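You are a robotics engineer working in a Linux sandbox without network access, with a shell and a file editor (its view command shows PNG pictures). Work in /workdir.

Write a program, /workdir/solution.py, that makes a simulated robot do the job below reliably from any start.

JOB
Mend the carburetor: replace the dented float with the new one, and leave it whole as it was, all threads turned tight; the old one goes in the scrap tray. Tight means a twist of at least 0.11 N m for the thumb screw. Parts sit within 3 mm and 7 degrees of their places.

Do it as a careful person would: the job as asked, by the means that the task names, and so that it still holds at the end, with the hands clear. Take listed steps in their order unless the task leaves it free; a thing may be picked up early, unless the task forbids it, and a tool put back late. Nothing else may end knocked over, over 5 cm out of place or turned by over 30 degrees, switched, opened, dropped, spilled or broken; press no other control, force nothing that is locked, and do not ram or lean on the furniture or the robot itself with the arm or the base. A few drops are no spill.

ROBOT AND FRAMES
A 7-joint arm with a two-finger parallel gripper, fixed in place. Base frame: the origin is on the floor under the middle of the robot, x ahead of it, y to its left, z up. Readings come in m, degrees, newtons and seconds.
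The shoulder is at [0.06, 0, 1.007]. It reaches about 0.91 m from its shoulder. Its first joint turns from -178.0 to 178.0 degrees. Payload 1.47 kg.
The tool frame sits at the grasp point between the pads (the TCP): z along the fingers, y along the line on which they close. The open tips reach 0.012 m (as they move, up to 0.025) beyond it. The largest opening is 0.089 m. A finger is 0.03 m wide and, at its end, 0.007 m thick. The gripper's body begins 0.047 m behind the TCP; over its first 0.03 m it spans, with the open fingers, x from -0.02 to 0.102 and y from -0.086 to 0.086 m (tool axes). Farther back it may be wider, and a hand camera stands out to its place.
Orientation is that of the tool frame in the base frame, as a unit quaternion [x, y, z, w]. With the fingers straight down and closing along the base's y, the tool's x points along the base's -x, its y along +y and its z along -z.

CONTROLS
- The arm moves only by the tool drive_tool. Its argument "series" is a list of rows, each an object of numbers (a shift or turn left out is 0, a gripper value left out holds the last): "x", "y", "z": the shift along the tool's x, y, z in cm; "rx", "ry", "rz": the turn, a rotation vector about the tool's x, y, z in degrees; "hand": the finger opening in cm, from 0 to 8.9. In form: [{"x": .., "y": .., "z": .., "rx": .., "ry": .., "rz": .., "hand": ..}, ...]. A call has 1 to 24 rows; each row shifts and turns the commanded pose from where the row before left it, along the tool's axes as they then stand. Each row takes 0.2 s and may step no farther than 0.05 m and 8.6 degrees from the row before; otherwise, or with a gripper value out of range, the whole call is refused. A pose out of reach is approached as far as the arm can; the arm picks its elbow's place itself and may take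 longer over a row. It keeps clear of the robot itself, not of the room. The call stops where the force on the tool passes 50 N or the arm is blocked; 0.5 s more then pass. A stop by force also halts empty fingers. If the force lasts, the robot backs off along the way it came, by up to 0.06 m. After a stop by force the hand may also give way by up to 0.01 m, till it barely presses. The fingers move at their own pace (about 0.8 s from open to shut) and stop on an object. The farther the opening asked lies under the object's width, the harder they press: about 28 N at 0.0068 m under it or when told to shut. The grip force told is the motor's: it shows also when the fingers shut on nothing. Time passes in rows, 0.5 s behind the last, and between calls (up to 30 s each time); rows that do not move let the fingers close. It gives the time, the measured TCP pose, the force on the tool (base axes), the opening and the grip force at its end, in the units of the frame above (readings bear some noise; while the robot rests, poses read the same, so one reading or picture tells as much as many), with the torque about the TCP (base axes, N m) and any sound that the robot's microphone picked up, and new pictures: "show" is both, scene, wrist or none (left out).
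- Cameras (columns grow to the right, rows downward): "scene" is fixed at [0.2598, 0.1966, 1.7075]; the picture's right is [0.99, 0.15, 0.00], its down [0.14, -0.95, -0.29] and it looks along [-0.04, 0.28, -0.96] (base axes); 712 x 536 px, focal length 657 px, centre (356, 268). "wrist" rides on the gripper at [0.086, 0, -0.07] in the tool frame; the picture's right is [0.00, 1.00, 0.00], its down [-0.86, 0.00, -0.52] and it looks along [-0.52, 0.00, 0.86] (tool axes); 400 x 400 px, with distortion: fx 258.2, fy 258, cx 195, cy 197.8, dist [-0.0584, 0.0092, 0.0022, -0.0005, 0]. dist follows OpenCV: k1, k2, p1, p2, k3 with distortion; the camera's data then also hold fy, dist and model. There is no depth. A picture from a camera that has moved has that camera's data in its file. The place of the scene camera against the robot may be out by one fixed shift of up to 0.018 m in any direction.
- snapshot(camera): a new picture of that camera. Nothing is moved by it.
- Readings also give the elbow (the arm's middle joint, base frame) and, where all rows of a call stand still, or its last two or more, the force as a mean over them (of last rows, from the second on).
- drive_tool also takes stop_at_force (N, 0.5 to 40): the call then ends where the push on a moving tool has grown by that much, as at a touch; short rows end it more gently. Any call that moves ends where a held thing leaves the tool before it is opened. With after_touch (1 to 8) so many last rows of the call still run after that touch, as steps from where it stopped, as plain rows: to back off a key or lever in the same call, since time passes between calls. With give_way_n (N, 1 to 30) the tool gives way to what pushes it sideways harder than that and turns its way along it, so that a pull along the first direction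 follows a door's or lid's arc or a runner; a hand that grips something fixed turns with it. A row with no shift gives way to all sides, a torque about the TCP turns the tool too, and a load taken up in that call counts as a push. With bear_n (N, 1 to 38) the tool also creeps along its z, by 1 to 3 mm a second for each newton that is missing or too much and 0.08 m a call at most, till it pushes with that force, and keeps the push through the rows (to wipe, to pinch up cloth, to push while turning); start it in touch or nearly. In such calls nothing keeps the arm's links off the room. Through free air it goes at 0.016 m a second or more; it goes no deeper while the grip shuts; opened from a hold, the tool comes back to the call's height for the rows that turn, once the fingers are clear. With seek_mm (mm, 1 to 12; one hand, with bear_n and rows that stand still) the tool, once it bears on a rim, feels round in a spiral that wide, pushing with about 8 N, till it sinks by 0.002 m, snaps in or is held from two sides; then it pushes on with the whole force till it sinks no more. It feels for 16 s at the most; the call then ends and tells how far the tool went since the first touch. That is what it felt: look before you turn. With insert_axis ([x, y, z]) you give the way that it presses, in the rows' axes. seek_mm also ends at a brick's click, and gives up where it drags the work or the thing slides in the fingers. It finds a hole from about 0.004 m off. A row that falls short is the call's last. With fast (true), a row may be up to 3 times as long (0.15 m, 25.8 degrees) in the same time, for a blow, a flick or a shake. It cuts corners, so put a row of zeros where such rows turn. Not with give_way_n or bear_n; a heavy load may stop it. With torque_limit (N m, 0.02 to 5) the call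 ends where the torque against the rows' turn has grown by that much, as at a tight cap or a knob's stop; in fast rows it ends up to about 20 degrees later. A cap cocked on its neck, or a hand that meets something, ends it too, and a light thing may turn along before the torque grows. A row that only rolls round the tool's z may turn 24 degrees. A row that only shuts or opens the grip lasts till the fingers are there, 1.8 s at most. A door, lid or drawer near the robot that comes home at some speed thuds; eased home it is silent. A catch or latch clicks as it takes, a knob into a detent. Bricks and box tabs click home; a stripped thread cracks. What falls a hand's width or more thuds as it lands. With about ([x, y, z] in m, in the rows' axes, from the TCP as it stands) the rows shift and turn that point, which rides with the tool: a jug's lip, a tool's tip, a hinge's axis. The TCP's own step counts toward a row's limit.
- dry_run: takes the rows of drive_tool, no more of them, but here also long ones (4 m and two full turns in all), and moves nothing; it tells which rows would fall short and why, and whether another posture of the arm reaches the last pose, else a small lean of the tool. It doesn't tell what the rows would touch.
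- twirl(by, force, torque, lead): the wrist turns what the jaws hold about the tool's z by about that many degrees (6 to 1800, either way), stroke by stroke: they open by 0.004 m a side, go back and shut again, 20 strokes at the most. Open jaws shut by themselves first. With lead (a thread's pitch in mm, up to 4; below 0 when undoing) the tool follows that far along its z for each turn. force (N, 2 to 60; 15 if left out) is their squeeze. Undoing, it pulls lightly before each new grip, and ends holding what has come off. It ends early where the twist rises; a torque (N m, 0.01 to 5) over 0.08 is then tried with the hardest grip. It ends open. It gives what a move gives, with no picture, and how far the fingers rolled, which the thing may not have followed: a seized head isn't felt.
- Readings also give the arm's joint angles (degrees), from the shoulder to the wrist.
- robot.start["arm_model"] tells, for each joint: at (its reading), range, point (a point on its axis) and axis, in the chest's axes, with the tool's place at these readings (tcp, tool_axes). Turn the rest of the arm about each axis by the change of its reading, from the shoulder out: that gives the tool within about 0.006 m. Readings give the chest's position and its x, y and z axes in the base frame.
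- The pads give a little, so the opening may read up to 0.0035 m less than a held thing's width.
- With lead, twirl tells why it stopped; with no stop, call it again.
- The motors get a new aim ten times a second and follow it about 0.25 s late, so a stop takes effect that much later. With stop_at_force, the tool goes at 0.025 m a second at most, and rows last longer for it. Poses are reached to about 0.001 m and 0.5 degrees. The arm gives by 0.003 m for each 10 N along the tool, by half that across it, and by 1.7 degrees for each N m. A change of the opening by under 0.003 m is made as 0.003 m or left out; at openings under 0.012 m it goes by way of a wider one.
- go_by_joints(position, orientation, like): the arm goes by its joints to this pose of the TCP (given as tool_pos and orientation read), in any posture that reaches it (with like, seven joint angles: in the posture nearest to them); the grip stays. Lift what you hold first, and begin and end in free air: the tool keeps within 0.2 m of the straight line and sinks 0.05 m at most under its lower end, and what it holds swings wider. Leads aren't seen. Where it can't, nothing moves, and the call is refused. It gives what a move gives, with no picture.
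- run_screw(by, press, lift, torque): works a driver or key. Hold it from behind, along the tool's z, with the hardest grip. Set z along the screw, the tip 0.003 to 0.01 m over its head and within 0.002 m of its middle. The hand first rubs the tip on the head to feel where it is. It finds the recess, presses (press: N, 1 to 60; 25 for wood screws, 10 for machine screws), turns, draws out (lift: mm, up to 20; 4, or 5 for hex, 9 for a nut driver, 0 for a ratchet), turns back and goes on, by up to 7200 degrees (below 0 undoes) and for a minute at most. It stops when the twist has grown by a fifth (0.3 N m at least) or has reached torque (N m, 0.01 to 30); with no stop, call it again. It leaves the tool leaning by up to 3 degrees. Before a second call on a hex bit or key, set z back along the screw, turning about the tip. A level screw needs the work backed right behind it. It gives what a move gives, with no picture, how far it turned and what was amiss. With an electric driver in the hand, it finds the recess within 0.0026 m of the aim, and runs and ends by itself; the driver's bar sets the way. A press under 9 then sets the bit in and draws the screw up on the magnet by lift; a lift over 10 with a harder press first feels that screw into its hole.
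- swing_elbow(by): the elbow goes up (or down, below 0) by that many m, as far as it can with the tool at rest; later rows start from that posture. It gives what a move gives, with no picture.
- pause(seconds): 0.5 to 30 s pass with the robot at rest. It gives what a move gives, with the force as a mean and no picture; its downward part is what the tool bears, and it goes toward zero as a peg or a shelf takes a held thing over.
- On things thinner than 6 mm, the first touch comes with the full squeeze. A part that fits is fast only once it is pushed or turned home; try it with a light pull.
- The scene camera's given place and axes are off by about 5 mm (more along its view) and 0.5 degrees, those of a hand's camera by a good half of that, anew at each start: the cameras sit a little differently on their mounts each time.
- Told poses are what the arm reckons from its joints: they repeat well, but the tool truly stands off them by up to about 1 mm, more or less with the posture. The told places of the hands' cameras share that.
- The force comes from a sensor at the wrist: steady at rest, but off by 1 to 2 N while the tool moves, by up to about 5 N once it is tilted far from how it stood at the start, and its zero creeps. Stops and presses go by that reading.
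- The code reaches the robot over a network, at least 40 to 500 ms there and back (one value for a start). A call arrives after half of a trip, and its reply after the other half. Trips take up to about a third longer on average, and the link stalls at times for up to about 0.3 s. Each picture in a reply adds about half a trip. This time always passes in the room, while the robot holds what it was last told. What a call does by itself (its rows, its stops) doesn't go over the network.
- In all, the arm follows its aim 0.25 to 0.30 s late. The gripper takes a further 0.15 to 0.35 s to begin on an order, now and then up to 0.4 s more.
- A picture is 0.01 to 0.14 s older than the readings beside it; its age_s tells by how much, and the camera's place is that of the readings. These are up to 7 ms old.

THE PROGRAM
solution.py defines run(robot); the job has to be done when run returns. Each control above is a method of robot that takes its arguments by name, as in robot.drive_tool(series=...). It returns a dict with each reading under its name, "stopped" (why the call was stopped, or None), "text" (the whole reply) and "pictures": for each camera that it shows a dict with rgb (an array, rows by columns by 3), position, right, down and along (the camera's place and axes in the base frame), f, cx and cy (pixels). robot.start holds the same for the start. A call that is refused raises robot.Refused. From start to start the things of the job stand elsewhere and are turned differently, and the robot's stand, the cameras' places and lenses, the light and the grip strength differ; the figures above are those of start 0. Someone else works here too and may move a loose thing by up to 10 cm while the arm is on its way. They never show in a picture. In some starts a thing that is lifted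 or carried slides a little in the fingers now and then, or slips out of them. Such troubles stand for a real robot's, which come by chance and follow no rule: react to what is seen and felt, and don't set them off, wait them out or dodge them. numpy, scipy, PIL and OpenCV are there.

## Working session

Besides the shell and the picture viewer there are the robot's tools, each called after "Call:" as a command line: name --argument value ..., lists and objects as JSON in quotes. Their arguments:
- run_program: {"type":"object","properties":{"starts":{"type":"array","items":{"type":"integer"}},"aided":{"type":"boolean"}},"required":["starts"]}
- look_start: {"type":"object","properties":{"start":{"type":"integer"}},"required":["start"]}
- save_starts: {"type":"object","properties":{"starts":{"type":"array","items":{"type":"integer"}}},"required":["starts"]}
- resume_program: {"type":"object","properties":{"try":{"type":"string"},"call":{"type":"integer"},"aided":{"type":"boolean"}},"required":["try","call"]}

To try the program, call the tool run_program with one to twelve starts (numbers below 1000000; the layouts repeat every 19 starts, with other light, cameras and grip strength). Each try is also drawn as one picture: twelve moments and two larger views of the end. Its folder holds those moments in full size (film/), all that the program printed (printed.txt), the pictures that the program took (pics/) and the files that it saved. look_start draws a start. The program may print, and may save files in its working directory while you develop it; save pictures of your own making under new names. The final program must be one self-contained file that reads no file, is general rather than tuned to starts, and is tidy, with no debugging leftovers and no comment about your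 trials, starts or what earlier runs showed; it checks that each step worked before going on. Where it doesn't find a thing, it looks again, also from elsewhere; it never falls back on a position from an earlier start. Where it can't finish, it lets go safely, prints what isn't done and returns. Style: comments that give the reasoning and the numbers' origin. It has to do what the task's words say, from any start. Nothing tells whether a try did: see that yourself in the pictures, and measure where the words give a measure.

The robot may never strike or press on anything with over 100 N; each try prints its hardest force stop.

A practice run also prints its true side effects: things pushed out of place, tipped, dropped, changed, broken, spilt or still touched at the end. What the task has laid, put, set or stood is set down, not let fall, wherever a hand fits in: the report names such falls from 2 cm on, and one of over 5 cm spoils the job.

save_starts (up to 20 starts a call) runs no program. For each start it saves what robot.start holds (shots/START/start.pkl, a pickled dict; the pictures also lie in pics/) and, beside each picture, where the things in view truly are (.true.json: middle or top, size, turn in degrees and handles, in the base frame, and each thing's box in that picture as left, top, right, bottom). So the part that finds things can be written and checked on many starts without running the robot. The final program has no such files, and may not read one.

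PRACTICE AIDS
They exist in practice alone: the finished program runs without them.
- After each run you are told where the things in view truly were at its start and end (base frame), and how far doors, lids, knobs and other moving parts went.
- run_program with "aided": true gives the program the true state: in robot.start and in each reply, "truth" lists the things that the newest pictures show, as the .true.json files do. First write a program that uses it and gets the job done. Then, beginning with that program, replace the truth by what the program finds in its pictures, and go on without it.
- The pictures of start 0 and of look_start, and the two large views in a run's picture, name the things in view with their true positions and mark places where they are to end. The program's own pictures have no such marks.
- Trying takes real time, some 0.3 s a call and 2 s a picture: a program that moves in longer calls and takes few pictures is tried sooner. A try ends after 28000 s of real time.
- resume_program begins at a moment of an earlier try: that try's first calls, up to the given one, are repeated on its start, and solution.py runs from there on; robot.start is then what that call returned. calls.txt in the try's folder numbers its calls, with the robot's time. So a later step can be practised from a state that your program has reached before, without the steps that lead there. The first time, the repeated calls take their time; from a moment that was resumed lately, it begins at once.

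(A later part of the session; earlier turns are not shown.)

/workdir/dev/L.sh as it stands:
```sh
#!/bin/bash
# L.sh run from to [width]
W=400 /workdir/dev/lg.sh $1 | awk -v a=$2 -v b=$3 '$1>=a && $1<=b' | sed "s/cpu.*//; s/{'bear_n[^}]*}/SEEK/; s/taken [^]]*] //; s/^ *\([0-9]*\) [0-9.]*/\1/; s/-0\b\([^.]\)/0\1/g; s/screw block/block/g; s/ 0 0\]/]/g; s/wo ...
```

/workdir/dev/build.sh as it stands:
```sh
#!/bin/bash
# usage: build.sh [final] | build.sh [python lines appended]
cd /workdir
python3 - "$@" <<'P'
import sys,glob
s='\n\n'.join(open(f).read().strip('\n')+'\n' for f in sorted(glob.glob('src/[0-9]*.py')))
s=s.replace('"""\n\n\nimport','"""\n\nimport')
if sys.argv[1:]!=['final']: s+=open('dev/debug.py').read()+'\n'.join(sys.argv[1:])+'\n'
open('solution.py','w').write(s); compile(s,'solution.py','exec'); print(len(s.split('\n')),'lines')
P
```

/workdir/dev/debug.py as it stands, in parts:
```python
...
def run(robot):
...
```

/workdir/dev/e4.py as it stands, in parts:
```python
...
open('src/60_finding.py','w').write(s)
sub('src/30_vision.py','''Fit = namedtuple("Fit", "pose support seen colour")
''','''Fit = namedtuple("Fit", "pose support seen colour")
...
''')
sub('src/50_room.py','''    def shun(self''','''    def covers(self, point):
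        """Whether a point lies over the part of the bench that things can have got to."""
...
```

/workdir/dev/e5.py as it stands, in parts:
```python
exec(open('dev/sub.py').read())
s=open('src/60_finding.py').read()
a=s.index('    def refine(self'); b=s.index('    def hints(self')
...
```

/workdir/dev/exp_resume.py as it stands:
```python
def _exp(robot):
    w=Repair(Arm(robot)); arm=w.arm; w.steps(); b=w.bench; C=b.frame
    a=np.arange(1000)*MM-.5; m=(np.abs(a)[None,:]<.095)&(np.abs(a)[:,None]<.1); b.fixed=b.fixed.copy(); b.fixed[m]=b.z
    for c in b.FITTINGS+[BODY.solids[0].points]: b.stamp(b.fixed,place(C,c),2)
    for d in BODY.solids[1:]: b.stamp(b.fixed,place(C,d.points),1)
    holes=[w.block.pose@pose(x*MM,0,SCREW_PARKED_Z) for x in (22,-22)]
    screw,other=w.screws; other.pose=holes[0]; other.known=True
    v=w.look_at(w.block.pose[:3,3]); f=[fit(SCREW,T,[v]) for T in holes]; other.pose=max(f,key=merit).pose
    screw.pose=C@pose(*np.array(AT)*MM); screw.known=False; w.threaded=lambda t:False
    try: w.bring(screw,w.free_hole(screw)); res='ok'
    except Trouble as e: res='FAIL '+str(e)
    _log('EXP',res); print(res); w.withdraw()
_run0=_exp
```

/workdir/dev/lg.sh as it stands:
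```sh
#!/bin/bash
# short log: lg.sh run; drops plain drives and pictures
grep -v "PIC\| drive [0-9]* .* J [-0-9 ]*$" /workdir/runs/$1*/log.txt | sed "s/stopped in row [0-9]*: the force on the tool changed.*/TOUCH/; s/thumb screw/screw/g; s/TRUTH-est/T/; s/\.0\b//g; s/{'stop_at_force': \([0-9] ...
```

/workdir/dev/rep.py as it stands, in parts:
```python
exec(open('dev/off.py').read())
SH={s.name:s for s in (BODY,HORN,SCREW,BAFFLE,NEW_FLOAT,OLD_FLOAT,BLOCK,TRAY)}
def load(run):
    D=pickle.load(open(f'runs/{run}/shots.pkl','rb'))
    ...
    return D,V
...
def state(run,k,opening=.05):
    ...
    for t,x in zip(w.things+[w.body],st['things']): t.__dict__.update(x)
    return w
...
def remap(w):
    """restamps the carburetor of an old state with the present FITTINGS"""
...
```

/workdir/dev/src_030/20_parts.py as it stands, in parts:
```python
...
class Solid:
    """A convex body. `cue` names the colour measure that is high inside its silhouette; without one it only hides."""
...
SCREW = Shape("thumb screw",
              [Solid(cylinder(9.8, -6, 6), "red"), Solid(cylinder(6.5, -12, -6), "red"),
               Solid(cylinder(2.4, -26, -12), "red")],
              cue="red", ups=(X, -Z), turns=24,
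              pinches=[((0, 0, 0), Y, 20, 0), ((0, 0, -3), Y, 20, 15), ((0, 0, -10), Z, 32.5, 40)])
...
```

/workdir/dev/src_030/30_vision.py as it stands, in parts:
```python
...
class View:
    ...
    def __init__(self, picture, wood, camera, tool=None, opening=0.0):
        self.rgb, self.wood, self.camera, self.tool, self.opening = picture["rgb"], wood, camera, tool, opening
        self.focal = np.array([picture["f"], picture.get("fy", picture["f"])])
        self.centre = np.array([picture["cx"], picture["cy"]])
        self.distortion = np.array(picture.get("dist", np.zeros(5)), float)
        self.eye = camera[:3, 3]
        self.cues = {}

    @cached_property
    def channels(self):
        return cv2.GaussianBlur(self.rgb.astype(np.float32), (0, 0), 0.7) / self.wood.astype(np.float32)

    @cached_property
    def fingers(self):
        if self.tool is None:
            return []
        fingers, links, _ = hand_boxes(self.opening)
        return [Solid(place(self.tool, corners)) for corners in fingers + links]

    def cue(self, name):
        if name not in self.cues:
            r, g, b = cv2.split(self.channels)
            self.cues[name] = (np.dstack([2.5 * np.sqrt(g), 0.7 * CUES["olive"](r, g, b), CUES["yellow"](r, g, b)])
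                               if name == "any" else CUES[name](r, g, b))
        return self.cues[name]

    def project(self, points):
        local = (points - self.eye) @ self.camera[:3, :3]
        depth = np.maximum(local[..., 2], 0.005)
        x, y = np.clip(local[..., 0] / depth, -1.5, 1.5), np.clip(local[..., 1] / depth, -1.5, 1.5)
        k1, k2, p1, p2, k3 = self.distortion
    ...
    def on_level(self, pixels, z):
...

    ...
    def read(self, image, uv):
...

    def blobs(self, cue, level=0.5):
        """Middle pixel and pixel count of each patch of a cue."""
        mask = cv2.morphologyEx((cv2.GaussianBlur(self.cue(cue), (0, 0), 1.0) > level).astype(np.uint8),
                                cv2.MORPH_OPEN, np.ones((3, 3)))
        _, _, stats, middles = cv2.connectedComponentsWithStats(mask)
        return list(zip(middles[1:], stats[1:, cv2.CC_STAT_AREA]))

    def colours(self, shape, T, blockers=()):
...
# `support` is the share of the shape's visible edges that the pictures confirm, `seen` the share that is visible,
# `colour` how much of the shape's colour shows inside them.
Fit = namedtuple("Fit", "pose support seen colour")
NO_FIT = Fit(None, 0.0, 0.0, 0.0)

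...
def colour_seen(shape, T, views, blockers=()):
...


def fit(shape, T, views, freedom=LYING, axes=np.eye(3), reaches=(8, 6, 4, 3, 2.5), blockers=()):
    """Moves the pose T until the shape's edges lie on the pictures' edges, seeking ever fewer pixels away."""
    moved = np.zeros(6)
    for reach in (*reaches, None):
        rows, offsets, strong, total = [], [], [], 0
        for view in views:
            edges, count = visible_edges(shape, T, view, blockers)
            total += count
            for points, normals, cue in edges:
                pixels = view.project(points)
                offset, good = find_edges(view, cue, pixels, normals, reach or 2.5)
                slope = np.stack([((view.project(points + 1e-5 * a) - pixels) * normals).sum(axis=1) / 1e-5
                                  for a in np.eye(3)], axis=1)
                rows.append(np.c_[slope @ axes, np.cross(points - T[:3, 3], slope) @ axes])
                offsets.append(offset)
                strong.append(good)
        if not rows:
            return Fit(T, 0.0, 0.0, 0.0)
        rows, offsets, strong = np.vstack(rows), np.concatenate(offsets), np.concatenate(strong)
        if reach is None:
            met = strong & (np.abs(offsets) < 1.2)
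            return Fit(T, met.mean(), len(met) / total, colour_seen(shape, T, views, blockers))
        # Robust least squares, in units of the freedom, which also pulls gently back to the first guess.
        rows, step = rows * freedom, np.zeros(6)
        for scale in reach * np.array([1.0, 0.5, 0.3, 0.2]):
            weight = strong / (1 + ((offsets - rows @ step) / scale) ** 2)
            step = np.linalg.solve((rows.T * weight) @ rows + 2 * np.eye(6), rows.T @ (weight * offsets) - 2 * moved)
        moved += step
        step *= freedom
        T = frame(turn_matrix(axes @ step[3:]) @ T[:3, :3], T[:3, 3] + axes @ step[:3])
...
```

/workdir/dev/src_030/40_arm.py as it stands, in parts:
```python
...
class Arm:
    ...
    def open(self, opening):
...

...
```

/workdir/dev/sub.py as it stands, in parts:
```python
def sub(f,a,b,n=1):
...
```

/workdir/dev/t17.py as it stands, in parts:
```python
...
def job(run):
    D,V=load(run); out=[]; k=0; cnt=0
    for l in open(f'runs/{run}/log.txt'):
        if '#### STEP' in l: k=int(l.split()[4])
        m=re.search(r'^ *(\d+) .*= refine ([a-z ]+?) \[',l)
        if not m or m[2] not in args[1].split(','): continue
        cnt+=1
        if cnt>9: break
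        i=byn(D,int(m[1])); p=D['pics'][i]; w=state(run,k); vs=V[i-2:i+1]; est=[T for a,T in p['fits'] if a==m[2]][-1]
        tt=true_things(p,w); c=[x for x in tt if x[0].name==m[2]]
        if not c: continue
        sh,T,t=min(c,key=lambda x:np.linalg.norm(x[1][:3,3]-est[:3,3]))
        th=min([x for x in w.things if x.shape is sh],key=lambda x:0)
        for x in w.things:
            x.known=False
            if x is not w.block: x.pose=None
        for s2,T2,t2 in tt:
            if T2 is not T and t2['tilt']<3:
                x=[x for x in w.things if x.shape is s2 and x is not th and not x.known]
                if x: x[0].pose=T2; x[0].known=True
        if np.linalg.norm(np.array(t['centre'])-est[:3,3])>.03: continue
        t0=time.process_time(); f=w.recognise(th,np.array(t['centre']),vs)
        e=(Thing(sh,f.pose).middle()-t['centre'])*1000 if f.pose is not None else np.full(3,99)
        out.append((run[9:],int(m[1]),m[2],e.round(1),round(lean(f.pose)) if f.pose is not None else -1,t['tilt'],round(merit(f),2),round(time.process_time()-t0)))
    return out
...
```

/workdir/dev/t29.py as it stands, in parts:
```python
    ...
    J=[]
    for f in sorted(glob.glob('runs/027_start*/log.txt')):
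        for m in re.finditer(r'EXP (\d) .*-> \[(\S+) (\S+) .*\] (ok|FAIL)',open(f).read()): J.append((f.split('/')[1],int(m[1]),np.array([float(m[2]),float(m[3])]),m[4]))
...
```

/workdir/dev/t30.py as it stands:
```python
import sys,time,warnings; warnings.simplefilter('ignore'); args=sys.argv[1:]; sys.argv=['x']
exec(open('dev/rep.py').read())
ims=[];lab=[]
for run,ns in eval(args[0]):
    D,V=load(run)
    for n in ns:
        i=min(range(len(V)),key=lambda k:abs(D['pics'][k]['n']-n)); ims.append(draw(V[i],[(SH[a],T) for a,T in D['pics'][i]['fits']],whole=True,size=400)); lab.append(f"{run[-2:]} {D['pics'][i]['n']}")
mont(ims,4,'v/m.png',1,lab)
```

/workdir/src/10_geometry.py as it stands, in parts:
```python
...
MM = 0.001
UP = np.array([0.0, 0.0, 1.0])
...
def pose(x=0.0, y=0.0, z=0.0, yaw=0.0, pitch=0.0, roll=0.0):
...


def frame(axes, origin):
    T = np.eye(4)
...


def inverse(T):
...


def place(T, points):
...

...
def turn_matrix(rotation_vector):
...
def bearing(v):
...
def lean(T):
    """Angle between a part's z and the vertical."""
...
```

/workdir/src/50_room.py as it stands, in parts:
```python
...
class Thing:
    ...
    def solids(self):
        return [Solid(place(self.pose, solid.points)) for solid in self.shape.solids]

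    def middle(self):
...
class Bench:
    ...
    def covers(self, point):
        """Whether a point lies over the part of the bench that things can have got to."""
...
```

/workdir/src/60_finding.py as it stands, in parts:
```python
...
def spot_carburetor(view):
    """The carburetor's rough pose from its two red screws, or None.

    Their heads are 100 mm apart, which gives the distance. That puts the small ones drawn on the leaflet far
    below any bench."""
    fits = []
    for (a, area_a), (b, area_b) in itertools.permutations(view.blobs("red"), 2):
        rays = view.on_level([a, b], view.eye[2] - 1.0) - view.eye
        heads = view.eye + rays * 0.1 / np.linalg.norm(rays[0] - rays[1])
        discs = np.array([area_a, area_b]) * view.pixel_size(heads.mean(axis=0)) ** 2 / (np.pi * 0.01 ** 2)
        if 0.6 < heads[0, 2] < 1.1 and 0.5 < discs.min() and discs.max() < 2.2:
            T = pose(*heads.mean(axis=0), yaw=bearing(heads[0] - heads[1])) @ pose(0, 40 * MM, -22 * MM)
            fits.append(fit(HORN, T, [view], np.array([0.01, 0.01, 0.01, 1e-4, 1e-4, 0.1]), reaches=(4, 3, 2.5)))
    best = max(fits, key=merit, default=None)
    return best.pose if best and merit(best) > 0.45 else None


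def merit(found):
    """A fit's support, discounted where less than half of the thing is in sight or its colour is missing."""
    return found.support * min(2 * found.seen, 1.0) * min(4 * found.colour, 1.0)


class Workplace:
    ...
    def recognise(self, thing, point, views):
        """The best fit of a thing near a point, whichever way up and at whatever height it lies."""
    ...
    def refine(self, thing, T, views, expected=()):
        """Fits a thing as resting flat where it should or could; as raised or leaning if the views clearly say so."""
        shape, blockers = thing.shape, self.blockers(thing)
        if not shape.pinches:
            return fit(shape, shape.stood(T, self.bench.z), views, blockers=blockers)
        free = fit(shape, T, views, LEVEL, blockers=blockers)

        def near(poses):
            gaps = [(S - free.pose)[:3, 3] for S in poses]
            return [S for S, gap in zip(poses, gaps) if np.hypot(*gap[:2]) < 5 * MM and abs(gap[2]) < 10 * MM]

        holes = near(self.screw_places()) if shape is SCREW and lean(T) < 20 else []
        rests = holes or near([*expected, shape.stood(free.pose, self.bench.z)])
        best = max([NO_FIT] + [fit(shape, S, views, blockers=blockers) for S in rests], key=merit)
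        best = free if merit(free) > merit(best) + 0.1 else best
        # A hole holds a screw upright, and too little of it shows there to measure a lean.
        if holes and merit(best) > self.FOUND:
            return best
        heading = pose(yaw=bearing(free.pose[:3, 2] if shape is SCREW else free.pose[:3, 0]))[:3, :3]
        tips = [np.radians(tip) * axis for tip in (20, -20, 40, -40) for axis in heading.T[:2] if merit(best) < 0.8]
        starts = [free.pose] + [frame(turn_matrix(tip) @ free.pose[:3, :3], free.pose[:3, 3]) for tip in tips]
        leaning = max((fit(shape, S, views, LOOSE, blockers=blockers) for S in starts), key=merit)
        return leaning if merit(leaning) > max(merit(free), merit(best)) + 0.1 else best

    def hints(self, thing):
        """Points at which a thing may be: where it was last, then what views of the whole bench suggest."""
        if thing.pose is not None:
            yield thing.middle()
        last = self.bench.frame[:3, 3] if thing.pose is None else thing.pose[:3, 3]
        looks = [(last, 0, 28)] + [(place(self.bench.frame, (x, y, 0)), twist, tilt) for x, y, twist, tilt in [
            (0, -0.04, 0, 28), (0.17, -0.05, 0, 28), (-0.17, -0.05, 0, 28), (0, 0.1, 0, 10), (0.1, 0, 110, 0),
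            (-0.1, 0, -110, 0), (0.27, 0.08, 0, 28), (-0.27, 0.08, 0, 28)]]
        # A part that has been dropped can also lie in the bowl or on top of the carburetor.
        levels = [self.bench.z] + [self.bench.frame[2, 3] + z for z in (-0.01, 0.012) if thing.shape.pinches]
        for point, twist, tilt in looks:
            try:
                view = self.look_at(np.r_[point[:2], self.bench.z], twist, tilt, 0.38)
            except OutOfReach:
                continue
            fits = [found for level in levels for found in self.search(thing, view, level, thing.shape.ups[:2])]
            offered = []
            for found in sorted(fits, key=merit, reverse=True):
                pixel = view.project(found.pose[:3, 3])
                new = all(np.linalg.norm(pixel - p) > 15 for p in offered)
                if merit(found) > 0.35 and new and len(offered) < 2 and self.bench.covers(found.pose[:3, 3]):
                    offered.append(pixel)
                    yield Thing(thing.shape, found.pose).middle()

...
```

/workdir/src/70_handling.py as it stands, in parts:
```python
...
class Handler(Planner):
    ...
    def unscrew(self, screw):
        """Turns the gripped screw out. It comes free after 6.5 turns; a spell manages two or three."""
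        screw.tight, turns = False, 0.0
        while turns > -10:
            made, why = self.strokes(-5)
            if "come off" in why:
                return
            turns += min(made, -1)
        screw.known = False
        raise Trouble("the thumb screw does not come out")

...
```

```bash
cd /workdir && dev/L.sh 032_start40 120 400 190 | grep -v "search\|PIC" | grep "=\|!!\|>\|as much" | head -60
```

```text
120 = refit block True [169.4 94.2 -115 | -179.7] sup 0.93 seen 0.73 col 0.95 T [ 1.2 -0.3 -0. ] yaw 0 tilt 0 
120 = refine screw [192.2 94.2 -89.8 | -94.5] sup 0.58 seen 0.93 col 0.97 T [-6.8 -1. 10.7] yaw -25 tilt 79 
121 = plan screw Seat grip [0 0 20.1 | 180 0 180] cost 6.3+0+0 tool [192.2 94.2 -69.7 | 85.5 0 -180] to [191.4 94.4 -64.9 | 90.3 0 -180] open 0.032 -> Seat 
121 > pick screw
125 = confirm screw True [192.2 94.2 -89.8 | -94.5] d [-0. -0.4 -0. ] 4 sup 0.48 seen 0.87 col 0.94 T [-6.8 -1. 10.7] yaw -25 tilt 79
127 !! pick screw Missed the hand met something beside the screw
128 > locate screw
138 = refine screw [192.1 94.3 -91.4 | -67] sup 0.70 seen 0.62 col 0.96 T [-7.4 -1.8 11.3] yaw -30 tilt 75 
138 = recognise screw [192.1 94.3 -91.4 | -67] 0.70 
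138 > locate block
147 = refine block [169.4 94.1 -115 | -179.9] sup 0.97 seen 0.74 col 0.99 T [ 1.1 -0.2 -0. ] yaw 0 tilt 0 
147 = recognise block [169.4 94.1 -115 | -179.9] 0.97 
148 = plan screw Seat grip [0 0 22.1 | 180 0 180] cost 17.5+0+0 tool [192.1 94.3 -69.3 | 83 0 -180] to [191.4 94.2 -62.9 | 90.1 0 -180] open 0.032 -> Seat 
148 > pick screw
152 = confirm screw True [192.1 94.3 -91.4 | -97] d [ 0.2 -1.5 -0. ] 9.5 sup 0.57 seen 0.61 col 0.95 T [-7.4 -1.8 11.3] yaw -30 tilt 75
154 !! pick screw Missed the hand met something beside the screw
155 > locate screw
165 = refine screw [192.6 94.2 -92.6 | 33.1] sup 0.74 seen 0.60 col 0.98 T [-7.2 -1. 12.4] yaw -29 tilt 75 
165 = recognise screw [192.6 94.2 -92.6 | 33.1] 0.74 
165 > locate block
174 = refine block [169.4 94.1 -115 | -179.9] sup 0.96 seen 0.74 col 0.99 T [ 1.1 -0.1 -0. ] yaw 0 tilt 0 
174 = recognise block [169.4 94.1 -115 | -179.9] 0.96 
175 = plan screw Seat grip [0 0 22.1 | 0 0 180] cost 17.5+1+1 tool [192.6 94.2 -70.4 | 108.1 0 -180] to [191.4 94.1 -62.9 | 105.1 0 -180] open 0.032 -> Seat 
175 > pick screw
179 = confirm screw True [192.6 94.2 -92.6 | 108.1] d [-2.1 -1.5 0. ] 3.2 sup 0.41 seen 0.58 col 0.98 T [-7.2 -1. 12.4] yaw -29 tilt 75
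181 !! pick screw Missed the hand met something beside the screw
182 > locate screw
192 = refine screw [192.6 94.2 -91.6 | 28.8] sup 0.71 seen 0.58 col 0.98 T [-7.2 -1. 11.5] yaw -30 tilt 74 
192 = recognise screw [192.6 94.2 -91.6 | 28.8] 0.71 
192 > locate block
201 = refine block [169.5 94.1 -115 | -179.9] sup 0.97 seen 0.74 col 0.99 T [ 1.1 -0.1 -0. ] yaw 0 tilt 0 
201 = recognise block [169.5 94.1 -115 | -179.9] 0.97 
202 = plan screw Seat grip [0 0 22.1 | 180 0 180] cost 17.5+1+2 tool [192.6 94.2 -69.5 | 58.8 0 180] to [191.5 94.1 -62.9 | 45.1 0 180] open 0.032 -> Seat 
202 > pick screw
206 = confirm screw True [192.6 94.2 -91.6 | -121.2] d [ 0.4 -1.6 0. ] 2.2 sup 0.64 seen 0.59 col 0.99 T [-7.4 -0.2 11.5] yaw -30 tilt 74
209 = confirm screw True [192.8 93.4 -91.6 | -121.2] d [-1. -1.1 0. ] 1 sup 0.50 seen 0.58 col 0.96 T [-8.1 0.5 11.5] yaw -49 tilt 72
212 !! pick screw Missed the fingers did not close on the screw
213 > locate screw
223 = refine screw [193.1 94.1 -90 | 119.4] sup 0.76 seen 0.93 col 0.97 T [-7.7 -0.9 9.9] yaw -37 tilt 76 
223 = recognise screw [193.1 94.1 -90 | 119.4] 0.76 
223 > locate block
235 = refine block [169.9 93.8 -115 | -179.5] sup 0.97 seen 0.73 col 0.99 T [ 0.6 0.1 -0. ] yaw 0 tilt 0 
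235 = recognise block [169.9 93.8 -115 | -179.5] 0.97 
236 = plan screw Seat grip [0 0 20.1 | 180 0 180] cost 6.3+1+2 tool [193.1 94.1 -69.9 | 59.4 0 180] to [191.9 94 -64.9 | 45.5 0 180] open 0.032 -> Seat 
236 > pick screw
240 = confirm screw True [193.1 94.1 -90 | -120.6] d [ 0.4 -0.6 -0. ] 5 sup 0.48 seen 0.87 col 0.99 T [-7.7 -0.9 9.9] yaw -37 tilt 76
242 !! pick screw Missed the hand met something beside the screw
```

```bash
cd /workdir && dev/L.sh 032_start40 0 120 190 | grep -v "search\|PIC" | grep "=\|!!\|>\|as much" | head -60; OMP_NUM_THREADS=1 python3 dev/rep.py 032_start40 "[$(grep PIC runs/032_start40/log.txt | awk '$1>108 && $1<139 {printf "%s,",$1}')]" n 300
```

```text
76 > bring screw Seat
76 > locate screw
86 = refine screw [35.1 -24.7 15.5 | 22 -22.2 -13.2] sup 0.62 seen 0.84 col 0.96 T [-4. 8.5 9.4] yaw 0 tilt 90 
86 = recognise screw [35.1 -24.7 15.5 | 22 -22.2 -13.2] 0.62 
87 = plan screw Seat grip [-12.9 0 17.4 | 180 15 180] cost 26.3+24+15 tool [39.2 -25.5 36.7 | -10.5 -10.6 -179.7] to [192.1 106.9 -67.6 | 90.1 15 -180] open 0.025 -> Seat 
87 > pick screw
91 = confirm screw True [35.1 -24.7 15.5 | 169.4 25.6 -0.3] d [-0.7 1.8 -0. ] 10.3 sup 0.62 seen 0.67 col 0.94 T [-3.6 7.6 9.4] yaw 0 tilt 90
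94 = confirm screw True [34.7 -23.8 15.5 | 169.4 25.6 -0.3] d [-2. -0.4 0. ] 17.3 sup 0.41 seen 0.57 col 0.90 T [-3.6 9.1 7.4] yaw -52 tilt 70
97 > put Seat
103 = regard [-8.2 0 24.1 | 180 -15 180] (0.22 [-0.4 0.1 -1.4] 0) (0.22 [-0.4 0.1 -1.4] -0.2) T [-5.9 -1. 9.2] yaw -10 tilt 71 
103 = confirm block True [170.1 94 -115 | -179.9] d [-0.8 0.2 0. ] 0.1 sup 0.92 seen 0.81 col 1.00 T [ 0.9 -0.1 -0. ] yaw 0 tilt 0
105 = regard [-8.2 0 24.1 | 180 -15 180] (0.24 [-0.3 0.1 -1.1] 0) (0.22 [-0.3 0.1 -1.1] -0.2) T [-6.8 -0.9 8.8] yaw -11 tilt 72 
105 = confirm block True [169.7 94.1 -115 | -179.9] d [-0.6 0.1 0. ] 0 sup 0.88 seen 0.64 col 1.00 T [ 1.2 -0.2 -0. ] yaw 0 tilt 0
107 = lower Seat True gap -3.6 target [191.4 94.1 -85 | -89.9] 
109 > check screw Seat
120 = refit block True [169.4 94.2 -115 | -179.7] sup 0.93 seen 0.73 col 0.95 T [ 1.2 -0.3 -0. ] yaw 0 tilt 0 
120 = refine screw [192.2 94.2 -89.8 | -94.5] sup 0.58 seen 0.93 col 0.97 T [-6.8 -1. 10.7] yaw -25 tilt 79 
```

View /workdir/v/m.png

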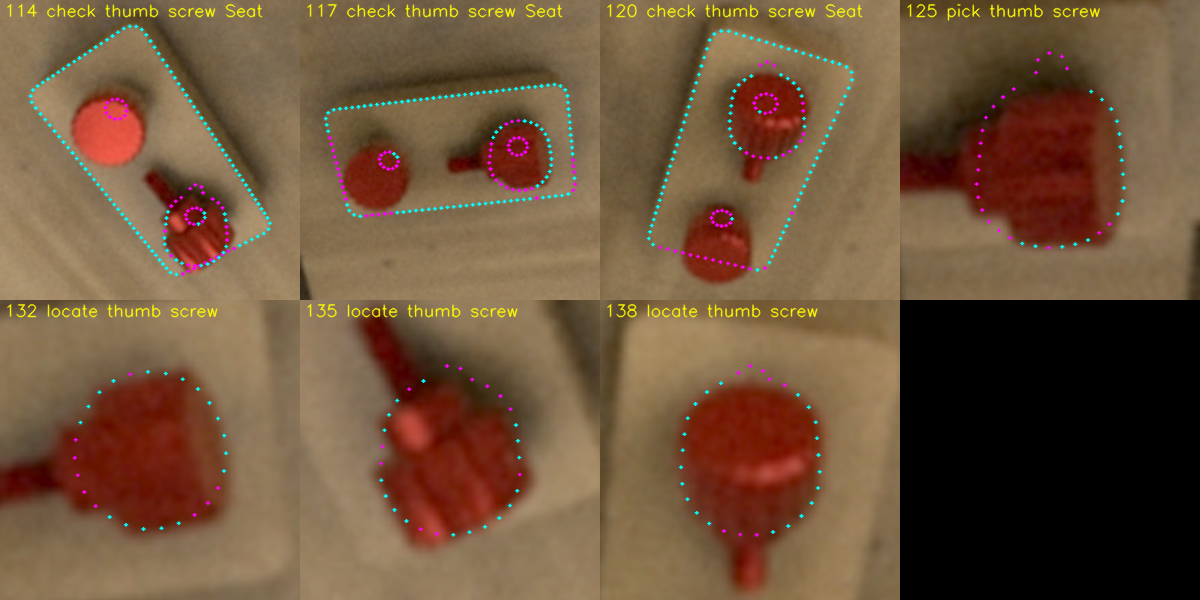

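```bash
cd /workdir && cp -r src dev/src_032 && cat > /tmp/e6.py <<'E'
exec(open('dev/sub.py').read())
f='src/30_vision.py'
sub(f,'''    def blobs(self, cue, level=0.5):
        """Middle pixel and pixel count of each patch of a cue."""
        mask = cv2.morphologyEx((cv2.GaussianBlur(self.cue(cue), (0, 0), 1.0) > level).astype(np.uint8),
                                cv2.MORPH_OPEN, np.ones((3, 3)))
        _, _, stats, middles = cv2.connectedComponentsWithStats(mask)
        return list(zip(middles[1:], stats[1:, cv2.CC_STAT_AREA]))
''','''    @cached_property
    def red_patches(self):
        """The patch that each pixel belongs to (0 for none), and each patch's pixel count and middle."""
        mask = cv2.morphologyEx((cv2.GaussianBlur(self.cue("red"), (0, 0), 1.0) > 0.5).astype(np.uint8),
                                cv2.MORPH_OPEN, np.ones((3, 3)))
        _, labels, stats, middles = cv2.connectedComponentsWithStats(mask)
        return labels, stats[:, cv2.CC_STAT_AREA], middles

    def silhouette(self, bodies):
        """The pixels that convex bodies cover, and one more all round."""
        mask = np.zeros(self.rgb.shape[:2], np.uint8)
        for points in bodies:
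            cv2.fillConvexPoly(mask, cv2.convexHull(np.round(self.project(points)).astype(np.int32)), 1)
        return cv2.dilate(mask, np.ones((3, 3))) > 0
''')
sub(f,'''# `colour` how much of the shape's colour shows inside them.
Fit = namedtuple("Fit", "pose support seen colour")
NO_FIT = Fit(None, 0.0, 0.0, 0.0)''','''# `colour` how much of the shape's colour shows inside them, `spill` how much of a screw's red lies outside them.
Fit = namedtuple("Fit", "pose support seen colour spill", defaults=[0.0] * 4)
NO_FIT = Fit(None)''')
sub(f,'return Fit(T, 0.0, 0.0, 0.0)','return Fit(T)')
sub(f,'''            return Fit(T, met.mean(), len(met) / total, colour_seen(shape, T, views, blockers))''',
'''            return Fit(T, met.mean(), len(met) / total, colour_seen(shape, T, views, blockers),
                       red_spill(T, views, blockers) if shape is SCREW else 0.0)''')
sub(f,'''def fit(shape, T''','''def red_spill(T, views, blockers):
    """Of the red patches that a screw would touch, the share that neither it nor the other screw covers.

    Its head is nearly a ball, whose edges fit whichever way it points; but then the shaft is left over."""
    left, total = 0, 0
    for view in views:
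        labels, areas, _ = view.red_patches
        covered = view.silhouette(place(T, solid.points) for solid in SCREW.solids)
        touched = np.setdiff1d(labels[covered], [0])
        covered |= view.silhouette(solid.points for solid in blockers if solid.cue == "red")
        left += areas[touched].sum() - np.isin(labels[covered], touched).sum()
        total += areas[touched].sum()
    return left / max(total, 1)


def fit(shape, T''')
sub('src/50_room.py','return [Solid(place(self.pose, solid.points)) for solid in self.shape.solids]','return [Solid(place(self.pose, solid.points), solid.cue) for solid in self.shape.solids]')
f='src/60_finding.py'
sub(f,'''    fits = []
    for (a, area_a), (b, area_b) in itertools.permutations(view.blobs("red"), 2):
        rays = view.on_level([a, b], view.eye[2] - 1.0) - view.eye''','''    fits, (_, areas, middles) = [], view.red_patches
    for pair in map(list, itertools.permutations(range(1, len(areas)), 2)):
        rays = view.on_level(middles[pair], view.eye[2] - 1.0) - view.eye''')
sub(f,'np.array([area_a, area_b]) * view','areas[pair] * view')
sub(f,'''    """A fit's support, discounted where less than half of the thing is in sight or its colour is missing."""
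    return found.support * min(2 * found.seen, 1.0) * min(4 * found.colour, 1.0)''','''    """A fit's support, discounted where less than half of the thing is in sight or its colour is missing or spills."""
    return found.support * min(2 * found.seen, 1.0) * min(4 * found.colour, 1.0) * max(1 - 2 * found.spill, 0.1)''')
sub(f,'''        heading = pose(yaw=bearing(free.pose[:3, 2] if shape is SCREW else free.pose[:3, 0]))[:3, :3]
        tips = [np.radians(tip) * axis for tip in (20, -20, 40, -40) for axis in heading.T[:2] if merit(best) < 0.8]
        starts = [free.pose] + [frame(turn_matrix(tip) @ free.pose[:3, :3], free.pose[:3, 3]) for tip in tips]
''','''        starts = [free.pose] + (self.leanings(shape, free.pose, views, blockers) if merit(best) < 0.8 else [])
''')
sub(f,'''    def hints(self, thing):''','''    @staticmethod
    def leanings(shape, T, views, blockers):
        """First guesses at how a thing leans. A screw may point any way; its red tells which are worth a fit."""
        if shape is SCREW:
            poses = [pose(*T[:3, 3], yaw=yaw, pitch=pitch) for pitch in (30, 60, 90, 120) for yaw in range(0, 360, 20)]
            return sorted(poses, key=lambda S: red_spill(S, views, blockers))[:8]
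        return [frame(turn_matrix(np.radians(tip) * axis) @ T[:3, :3], T[:3, 3])
                for tip in (20, -20, 40, -40) for axis in pose(yaw=bearing(T[:3, 0]))[:3, :2].T]

    def hints(self, thing):''')
E
python3 /tmp/e6.py; grep -n "blobs" src/*.py; cat > dev/t34.py <<'E'
import sys,time,warnings,re; warnings.simplefilter('ignore'); args=sys.argv[1:]; sys.argv=['x']
src=open('dev/rep.py').read().replace("exec(open('dev/off.py').read())",open('dev/off.py').read().replace("'src/","'%s/"%args[0]))
exec(src)
from multiprocessing import Pool
def job(run):
    D,V=load(run); base=run if run[:3]=='027' else '027'+run[3:]; w=remap(state(base,2)); C=w.bench.frame; out=[]; seen=[]
    for m in re.finditer(r'^ *(\d+) .*= recognise thumb screw \[(\S+) (\S+) (\S+)',open(f'runs/{run}/log.txt').read(),re.M):
        i=max(k for k,p in enumerate(D['pics']) if p['n']<=int(m[1])); vs=V[i-2:i+1]; P=place(C,np.array([float(x) for x in m.groups()[1:]])*MM)
        T=[x for p in D['pics'][i-2:i+1] for x in (p['truth']['things'] if isinstance(p['truth'],dict) else p['truth']) if x['name']=='thumb screw']
        if not T: continue
        x=min(T,key=lambda x:np.linalg.norm(x['centre']-P)); c=np.array(x['centre']); loc=place(inverse(C),c)*1000
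        if np.linalg.norm(c-P)>.03 or any(np.linalg.norm(c-s)<.002 for s in seen): continue
        if abs(loc[2]+105.2)<1.5 and x['tilt']==90 and len(args)<2: continue
        seen.append(c); t,o=w.screws; far=[y for y in T if np.linalg.norm(y['centre']-c)>.012]
        o.known=False
        if far and far[0]['tilt']<8: o.pose=pose(*(far[0]['centre']+.01*UP)); o.known=True
        t.pose=None; t0=time.process_time(); f=w.recognise(t,P,vs)
        if f.pose is None: out.append((run[-2:],m[1],loc.round(),x['tilt'],'NONE')); continue
        e=np.linalg.norm(place(f.pose,(0,0,-.01))-c)*1000
        out.append((run[:3]+run[-2:],m[1],loc.round(),'tilt',x['tilt'],'est',round(lean(f.pose)),'err %.1f'%e,'merit %.2f sup %.2f spill %.2f'%(merit(f),f.support,getattr(f,'spill',0)),round(time.process_time()-t0),'BAD' if e>3.5 or abs(lean(f.pose)-x['tilt'])>15 else ''))
    return out
with Pool() as p:
    for o in p.map(job,[r[5:] for r in sorted(glob.glob('runs/027_start*')+glob.glob('runs/032_start*'))],1):
        for r in o: print(*r)
E
(OMP_NUM_THREADS=1 timeout 570 python3 -u dev/t34.py src > /tmp/new.txt); wc -l /tmp/new.txt; grep "BAD\|NONE" /tmp/new.txt; awk '{print $(NF-1)}' /tmp/new.txt | sort -n | tail -12 | tr '\n' ' '
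```

```text
43 /tmp/new.txt
02740 411 [55.  0. 13.] tilt 63 est 0 err 12.5 merit 0.66 sup 0.80 spill 0.09 6 BAD
02741 267 [141.  83. -80.] tilt 0 est 12 err 4.7 merit 0.74 sup 0.74 spill 0.00 6 BAD
0.00 0.00 0.00 0.00 0.00 0.00 0.00 0.00 0.00 0.00 6 6 
```

```bash
cd /workdir && (OMP_NUM_THREADS=1 timeout 570 python3 -u dev/t34.py dev/src_032 > /tmp/old.txt); grep "BAD\|NONE" /tmp/old.txt; echo; cat /tmp/new.txt | cut -c1-110 | awk '/merit 0.[0-8]/'
```

```text
02739 199 [ 32. -14.  15.] tilt 69 est 33 err 15.5 merit 0.60 sup 0.60 spill 0.00 6 BAD
02740 411 [55.  0. 13.] tilt 63 est 0 err 12.5 merit 0.80 sup 0.80 spill 0.00 5 BAD
02741 267 [141.  83. -80.] tilt 0 est 12 err 4.7 merit 0.74 sup 0.74 spill 0.00 6 BAD
03240 138 [185.  92. -90.] tilt 75 est 0 err 13.6 merit 0.67 sup 0.67 spill 0.00 5 BAD

02738 222 [ 79.  21. -97.] tilt 90 est 90 err 3.0 merit 0.83 sup 0.83 spill 0.00 5 
02738 279 [115.  74. -99.] tilt 180 est 180 err 1.2 merit 0.89 sup 0.89 spill 0.00 5 
02739 199 [ 32. -14.  15.] tilt 69 est 71 err 1.8 merit 0.67 sup 0.67 spill 0.00 6 
02739 225 [ 33. -21.  17.] tilt 90 est 90 err 1.9 merit 0.68 sup 0.68 spill 0.00 6 
02739 245 [ 34. -23.  17.] tilt 90 est 90 err 2.7 merit 0.68 sup 0.68 spill 0.00 6 
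02739 274 [ 34. -25.  17.] tilt 90 est 90 err 2.1 merit 0.63 sup 0.63 spill 0.00 6 
02740 136 [ 35. -17.  16.] tilt 90 est 90 err 0.6 merit 0.75 sup 0.75 spill 0.00 6 
02740 411 [55.  0. 13.] tilt 63 est 0 err 12.5 merit 0.66 sup 0.80 spill 0.09 6 BAD
02741 267 [141.  83. -80.] tilt 0 est 12 err 4.7 merit 0.74 sup 0.74 spill 0.00 6 BAD
02742 139 [193.  95. -95.] tilt 0 est 0 err 1.4 merit 0.79 sup 0.79 spill 0.00 6 
02743 706 [148.  95. -95.] tilt 0 est 0 err 1.1 merit 0.78 sup 0.78 spill 0.00 5 
02744 377 [149.  96. -95.] tilt 0 est 0 err 0.8 merit 0.80 sup 0.80 spill 0.00 5 
02744 750 [194.  94. -95.] tilt 0 est 0 err 1.0 merit 0.78 sup 0.78 spill 0.00 5 
02744 932 [196.  93. -95.] tilt 0 est 0 err 0.9 merit 0.78 sup 0.78 spill 0.00 5 
02745 143 [129.  34. -98.] tilt 0 est 0 err 1.4 merit 0.61 sup 0.61 spill 0.00 7 
02745 215 [ -6. -88. -98.] tilt 180 est 180 err 1.4 merit 0.85 sup 0.85 spill 0.00 5 
02747 449 [191.  94. -95.] tilt 0 est 0 err 1.1 merit 0.76 sup 0.76 spill 0.00 5 
02747 598 [147.  92. -95.] tilt 0 est 0 err 0.9 merit 0.76 sup 0.76 spill 0.00 5 
02748 356 [151.  99. -95.] tilt 0 est 0 err 1.4 merit 0.78 sup 0.78 spill 0.00 6 
02748 836 [151. 102. -95.] tilt 0 est 0 err 1.7 merit 0.75 sup 0.75 spill 0.00 6 
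03240 86 [ 35. -17.  16.] tilt 90 est 90 err 0.4 merit 0.68 sup 0.68 spill 0.00 6 
```

```bash
cd /workdir && sed -i 's/max(1 - 2 \* found.spill, 0.1)/max(1 - 4 * found.spill, 0.1)/' src/60_finding.py && cat > dev/t35.py <<'E'
import sys,time,warnings,re; warnings.simplefilter('ignore'); sys.argv=['x']
exec(open('dev/rep.py').read())
for run in sorted(glob.glob('runs/031_start*'))+sorted(glob.glob('runs/026_start*')):
    D,V=load(run[5:]); S=[]
    for p,v in zip(D['pics'],V):
        for a,T in p['fits']:
            if a=='thumb screw' and not p['tag'].startswith('put'): S.append((round(red_spill(T,[v],[]),2),p['n'],p['tag'][:5]))
    print(run[-2:],len(S),sorted(S)[::-1][:4])
E
OMP_NUM_THREADS=1 timeout 570 python3 -u dev/t35.py | sed 's/np.float64//g'; (OMP_NUM_THREADS=1 timeout 400 python3 -u dev/t34.py src > /tmp/new.txt); grep "BAD\|NONE" /tmp/new.txt
```

```text
73 20 [((0.0), 415, 'check'), ((0.0), 412, 'check'), ((0.0), 409, 'check'), ((0.0), 383, 'pick ')]
74 20 [((0.0), 415, 'check'), ((0.0), 412, 'check'), ((0.0), 409, 'check'), ((0.0), 384, 'pick ')]
75 20 [((0.0), 482, 'check'), ((0.0), 479, 'check'), ((0.0), 476, 'check'), ((0.0), 451, 'pick ')]
76 20 [((0.0), 440, 'check'), ((0.0), 437, 'check'), ((0.0), 434, 'check'), ((0.0), 409, 'pick ')]
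77 20 [((0.0), 434, 'check'), ((0.0), 431, 'check'), ((0.0), 428, 'check'), ((0.0), 403, 'pick ')]
78 20 [((0.0), 461, 'check'), ((0.0), 458, 'check'), ((0.0), 455, 'check'), ((0.0), 430, 'pick ')]
79 20 [((0.0), 442, 'check'), ((0.0), 439, 'check'), ((0.0), 436, 'check'), ((0.0), 411, 'pick ')]
80 20 [((0.0), 425, 'check'), ((0.0), 422, 'check'), ((0.0), 419, 'check'), ((0.0), 394, 'pick ')]
81 20 [((0.0), 451, 'check'), ((0.0), 448, 'check'), ((0.0), 445, 'check'), ((0.0), 420, 'pick ')]
82 23 [((0.0), 536, 'locat'), ((0.0), 528, 'locat'), ((0.0), 522, 'locat'), ((0.0), 490, 'locat')]
83 44 [((0.1), 360, 'pick '), ((0.01), 446, 'pick '), ((0.0), 592, 'check'), ((0.0), 589, 'check')]
84 20 [((0.0), 453, 'check'), ((0.0), 450, 'check'), ((0.0), 447, 'check'), ((0.0), 423, 'pick ')]
59 20 [((0.0), 444, 'check'), ((0.0), 441, 'check'), ((0.0), 438, 'check'), ((0.0), 415, 'pick ')]
62 20 [((0.0), 407, 'check'), ((0.0), 404, 'check'), ((0.0), 401, 'check'), ((0.0), 378, 'pick ')]
63 20 [((0.0), 409, 'check'), ((0.0), 406, 'check'), ((0.0), 403, 'check'), ((0.0), 380, 'pick ')]
64 20 [((0.0), 402, 'check'), ((0.0), 399, 'check'), ((0.0), 396, 'check'), ((0.0), 374, 'pick ')]
65 26 [((0.0), 146, 'locat'), ((0.0), 142, 'locat'), ((0.0), 138, 'locat'), ((0.0), 135, 'locat')]
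66 20 [((0.0), 448, 'check'), ((0.0), 445, 'check'), ((0.0), 442, 'check'), ((0.0), 419, 'pick ')]
67 20 [((0.0), 443, 'check'), ((0.0), 440, 'check'), ((0.0), 437, 'check'), ((0.0), 414, 'pick ')]
68 20 [((0.0), 418, 'check'), ((0.0), 415, 'check'), ((0.0), 412, 'check'), ((0.0), 390, 'pick ')]
69 20 [((0.0), 555, 'check'), ((0.0), 552, 'check'), ((0.0), 549, 'check'), ((0.0), 527, 'pick ')]
70 20 [((0.0), 402, 'check'), ((0.0), 399, 'check'), ((0.0), 396, 'check'), ((0.0), 373, 'pick ')]
71 20 [((0.0), 428, 'check'), ((0.0), 425, 'check'), ((0.0), 422, 'check'), ((0.0), 399, 'pick ')]
72 20 [((0.0), 413, 'check'), ((0.0), 410, 'check'), ((0.0), 407, 'check'), ((0.0), 384, 'pick ')]
02741 267 [141.  83. -80.] tilt 0 est 12 err 4.7 merit 0.74 sup 0.74 spill 0.00 6 BAD
```

```bash
cd /workdir && sed -i 's/ w.threaded=lambda t:False//; s/screw.known=False;$/screw.known=False/' dev/exp_resume.py && dev/build.sh "RESUME='/workdir/runs/027_start40/state2.pkl'" "AT=(35,-27,15)" "$(cat dev/exp_resume.py)"; cat > dev/S.sh <<'E'
#!/bin/bash
# S.sh run [from] [max lines]: short story of a run
/workdir/dev/L.sh $1 ${2:-0} 9999 ${4:-150} | grep "= recog\|= plan\|= stroke\|!!\|> push\|as much\|EXP\|Error\|limit" | grep -v "creep" | sed 's/ F \[/ F[/; s/ w 0.*J.*as much.*/ TOUCH/; s/cost [^ ]* //' | head -${3:-40}
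E
chmod +x dev/S.sh
```

```text
2300 lines
```

Call:
resume_program --try "027_start40" --call 127 --aided true

```text
start 40: the program ran to its end; ended at 1019 s after 194 calls; force stops 0; side effects: none; picture: runs/033_start40/film.png
truly, at the start (base frame, m): new float middle [0.285, 0.305, 0.73], turned 0.0 degrees; air horn middle [0.308, 0.421, 0.854], turned -45.0 degrees; thumb screw middle [0.245, 0.429, 0.843], turned -45.0 degrees; thumb screw middle [0.315, 0.358, 0.843], turned -45.0 degrees; scrap top [0.125, 0.586, 0.724], turned -21.0 degrees; scrap tray middle [0.125, 0.586, 0.734], turned -21.0 degrees
truly, at the end (base frame, m): new float middle [0.285, 0.305, 0.73], turned 0.0 degrees; air horn middle [0.309, 0.422, 0.854], turned -45.0 degrees; thumb screw middle [0.479, 0.384, 0.74], turned -164.0 degrees; thumb screw middle [0.511, 0.353, 0.74], turned -165.0 degrees; scrap top [0.125, 0.586, 0.724], turned -21.0 degrees; screw block middle [0.495, 0.368, 0.729], turned -45.0 degrees; scrap tray middle [0.125, 0.586, 0.734], turned -21.0 degrees; leaflet middle [0.477, 0.687, 0.853], turned -53.0 degrees
ok
```

```bash
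cd /workdir && dev/S.sh 033_start40; dev/build.sh "RESUME='/workdir/runs/027_start38/state2.pkl'" "AT=(69,17,-95)" "$(cat dev/exp_resume.py)"
```

```text
86 = recognise screw [34.9 -27 15.5 | -23.5 82.7 66.3] 0.72 
86 = plan screw Seat None 
95 = recognise screw [35 -27.2 15.6 | -22.8 82.7 66.3] 0.75 
95 = plan screw Seat None 
95 > push_out screw
95 = stroke screw [20.9 -51.6 38.9 | 59.9 0 180][29.9 -36 38.9 | 59.9 0 180] 
114 = recognise screw [39.7 -17.2 14.8 | 64.1 -90 -4] 0.71 
115 = plan screw Seat grip [16.7 -8 -10 | 90 0 -90] tool [51.6 -12.6 31.5 | 150 0 -180] to [237.7 -16.4 -88.5 | 122.4 0 -180] open 0.044 -
144 = recognise screw [224.3 -14.6 -105.2 | 65.1 -90 -32.4] 0.83 
145 = plan screw Seat grip [18 0 15.2 | 0 30 180] tool [211.5 -22.7 -87.2 | 32.7 -60 180] to [204.8 106.7 -62.8 | 45.1 30 180] open 0.
151 !! pick screw Missed the hand met something beside the screw
166 = recognise screw [224.4 -14.6 -105.2 | 66.6 -90 -34.4] 0.85 
167 = plan screw Seat grip [-18 0 15.2 | 180 30 180] tool [211.5 -22.7 -87.2 | 32.2 -60 180] to [204.8 106.7 -62.8 | 45.1 30 180] open
173 !! pick screw Missed the hand met something beside the screw
187 = recognise screw [224.6 -14.7 -105.2 | -113.6 90 34] 0.89 
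188 = plan screw Seat grip [-17.1 0 0 | 0 90 0] tool [224.6 -14.7 -88.1 | 32.4 0 180] to [230 -65 -88.1 | 30.2 0 180] open 0.032 -> Layover
222 = recognise screw [229.1 -64.6 -105.2 | -117.6 90 32.4] 0.83 
223 = plan screw Seat grip [-18 0 15.2 | 180 30 180] tool [216 -72.2 -87.2 | 30 -60 180] to [204.8 106.7 -62.8 | 45.1 30 180] open 0.0
254 = recognise screw [191.5 94.7 -85 | 177.9] 0.71 
263 = recognise block [169.2 94.1 -115 | -179.9] 0.99 
263 EXP ok
2300 lines
```

Call:
resume_program --try "027_start38" --call 192 --aided true

```text
start 38: the program ran to its end; ended at 1039 s after 101 calls; force stops 0; side effects: none; picture: runs/034_start38/film.png
truly, at the start (base frame, m): new float middle [0.473, 0.334, 0.73], turned 129.0 degrees; air horn middle [0.344, 0.457, 0.854], turned -45.0 degrees; thumb screw middle [0.28, 0.464, 0.843], turned -45.0 degrees; thumb screw middle [0.351, 0.393, 0.843], turned -45.0 degrees; scrap top [0.251, 0.643, 0.724], turned -64.0 degrees; coil lead middle [0.648, 0.189, 0.816]; lead boot middle [0.54, 0.123, 0.729], turned -46.0 degrees; lead boot middle [0.687, 0.136, 0.865], turned -45.0 degrees; lead boot middle [0.562, 0.052, 0.729], turned 45.0 degrees; lead boot middle [0.609, 0.098, 0.729], turned 45.0 degrees
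truly, at the end (base frame, m): new float middle [0.473, 0.334, 0.73], turned 129.0 degrees; air horn middle [0.344, 0.457, 0.854], turned -45.0 degrees; thumb screw middle [0.426, 0.441, 0.738], turned 84.0 degrees; thumb screw middle [0.543, 0.389, 0.74], turned 44.0 degrees; scrap top [0.251, 0.643, 0.724], turned -64.0 degrees; screw block middle [0.528, 0.405, 0.729], turned -46.0 degrees; scrap tray middle [0.251, 0.643, 0.734], turned -64.0 degrees; leaflet middle [0.572, 0.662, 0.853], turned -54.0 degrees
FAIL the thumb screw was not found
```

```bash
cd /workdir && dev/S.sh 034_start38
```

```text
85 = recognise screw [68.6 16.8 -96 | 104.3 -90 -78.5] 0.86 
85 = plan screw Seat None 
96 = recognise screw [68.4 17.1 -95.2 | 104 -90 -79] 0.86 
96 = plan screw Seat None 
96 > push_out screw
96 = stroke screw [84.1 -19.2 -73.8 | 0 15 180][113.3 90 -73.8 | 0 15 180] 
116 = recognise screw [67.1 28.2 -95.2 | 104.1 -90 -81.6] 0.78 
116 = plan screw Seat None 
116 > push_out screw
116 = stroke screw [91.6 -2.7 -73.8 | 15 15 180][91.6 105.3 -73.8 | 15 15 180] 
168 !! locate screw Lost the screw was not found
168 EXP FAIL the screw was not found
```

```bash
cd /workdir && dev/L.sh 033_start40 145 151 230 | grep -v PIC; dev/L.sh 034_start38 96 135 200 | grep -v "PIC"| head -50; OMP_NUM_THREADS=1 python3 dev/t30.py "[('034_start38',[90,93,96,108,112,116,128,131])]"
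```

```text
145 = plan screw Seat grip [18 0 15.2 | 0 30 180] cost 37.5+78+32 tool [211.5 -22.7 -87.2 | 32.7 -60 180] to [204.8 106.7 -62.8 | 45.1 30 180] open 0.032 -> Seat 
145 > pick screw
149 = confirm screw True [224.3 -14.6 -105.2 | 65.1 -90 -32.4] d [ 0.2 -0. -0. ] 0.7 sup 0.79 seen 1.00 col 0.97 T [ 1.3 -0.2 0.1] yaw -58 tilt 90
151 drive 16 f5 [211.7 -22.5 -70.3 | 32.7 -59.6 -179.9] F [0.5, 0.1, -0.5] w 0.032 J 108 40 -57 138 -94 24 166 TOUCH
151 !! pick screw Missed the hand met something beside the screw
96 = search screw [68.4 16.2 -96.2 | 104.1 -90 -76.8]0.72 [68.4 16.2 -96 | 104.3 -90 -77]0.72 
96 = search screw [68.4 16.2 -96 | 104.3 -90 -77]0.72 [71.6 16.1 -106.2 | 57.2 0 180]0.21 
96 = search screw [68.4 16.2 -96 | 104.3 -90 -77]0.72 [72.2 19.1 -86.2 | 53.2]0.22 
96 = refine screw [68.4 17.1 -95.2 | 104 -90 -79] sup 0.86 seen 0.69 col 0.88 T [ 1.1 0.1 -2.3] yaw -66 tilt 90 
96 = recognise screw [68.4 17.1 -95.2 | 104 -90 -79] 0.86 
96 = plan screw Seat None 
96 > push_out screw
96 = stroke screw [84.1 -19.2 -73.8 | 0 15 180][113.3 90 -73.8 | 0 15 180] 
102 drive 24 f8 [91.6 7.7 -72.3 | 0.2 15 -180] F [0.3, 0.3, -0.6] w 0 J 54 30 -10 112 31 42 65 TOUCH
104 > locate screw
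109 = search screw [71.6 29.5 -95.4 | 104.2 -90 -81.5]0.43 [167.1 224.8 -95.4 | 104.2 -90 28.1]0.35 
116 = search screw [71.6 29.5 -95.4 | 104.2 -90 -81.5]0.43 [167.1 224.8 -95.4 | 104.2 -90 28.1]0.35 
116 = search screw [70.6 27.6 -105.4 | 56.2 0 180]0.22 [74.3 19.3 -95.2 | 104 -90 -52.4]0.03 
116 = search screw [69.6 29.9 -85.4 | 54]0.19 [74.3 19.3 -95.2 | 104 -90 -52.4]0.03 
116 = refine screw [67.1 28.2 -95.2 | 104.1 -90 -81.6] sup 0.78 seen 0.70 col 0.84 T [ 1.5 -0.1 -2.3] yaw -69 tilt 90 
116 = recognise screw [67.1 28.2 -95.2 | 104.1 -90 -81.6] 0.78 
116 = plan screw Seat None 
116 > push_out screw
116 = stroke screw [91.6 -2.7 -73.8 | 15 15 180][91.6 105.3 -73.8 | 15 15 180] 
124 drive 24 f8 [93.2 40.1 -70.9 | 15.1 14.8 179.8] F [-0.1, -2.2, 3] w 0 J 56 38 -15 100 30 52 54 TOUCH
126 > locate screw
130 = search screw [74.2 40.8 -95.4 | 104.2 -90 -36.7]0.30 [75.2 41.9 -95.4 | 104.2 -90 -0.2]0.24 
134 = search screw [62.2 40 -105.2 | 104.1 -90 -62.5]0.68 [67.5 43 -105.2 | 104.2 -90 63.9]0.59 
134 = search screw [65.8 47.2 -0.2 | 104.2 -90 56]0.38 [76.1 43.9 -0.2 | 104.1 -90 107.8]0.24 
134 = search screw [9.9 -143.3 21.8 | 104.1 -90 136.7]0.03 [10.8 -139.4 21.8 | 104.2 -90 -173.6]0.03 
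```

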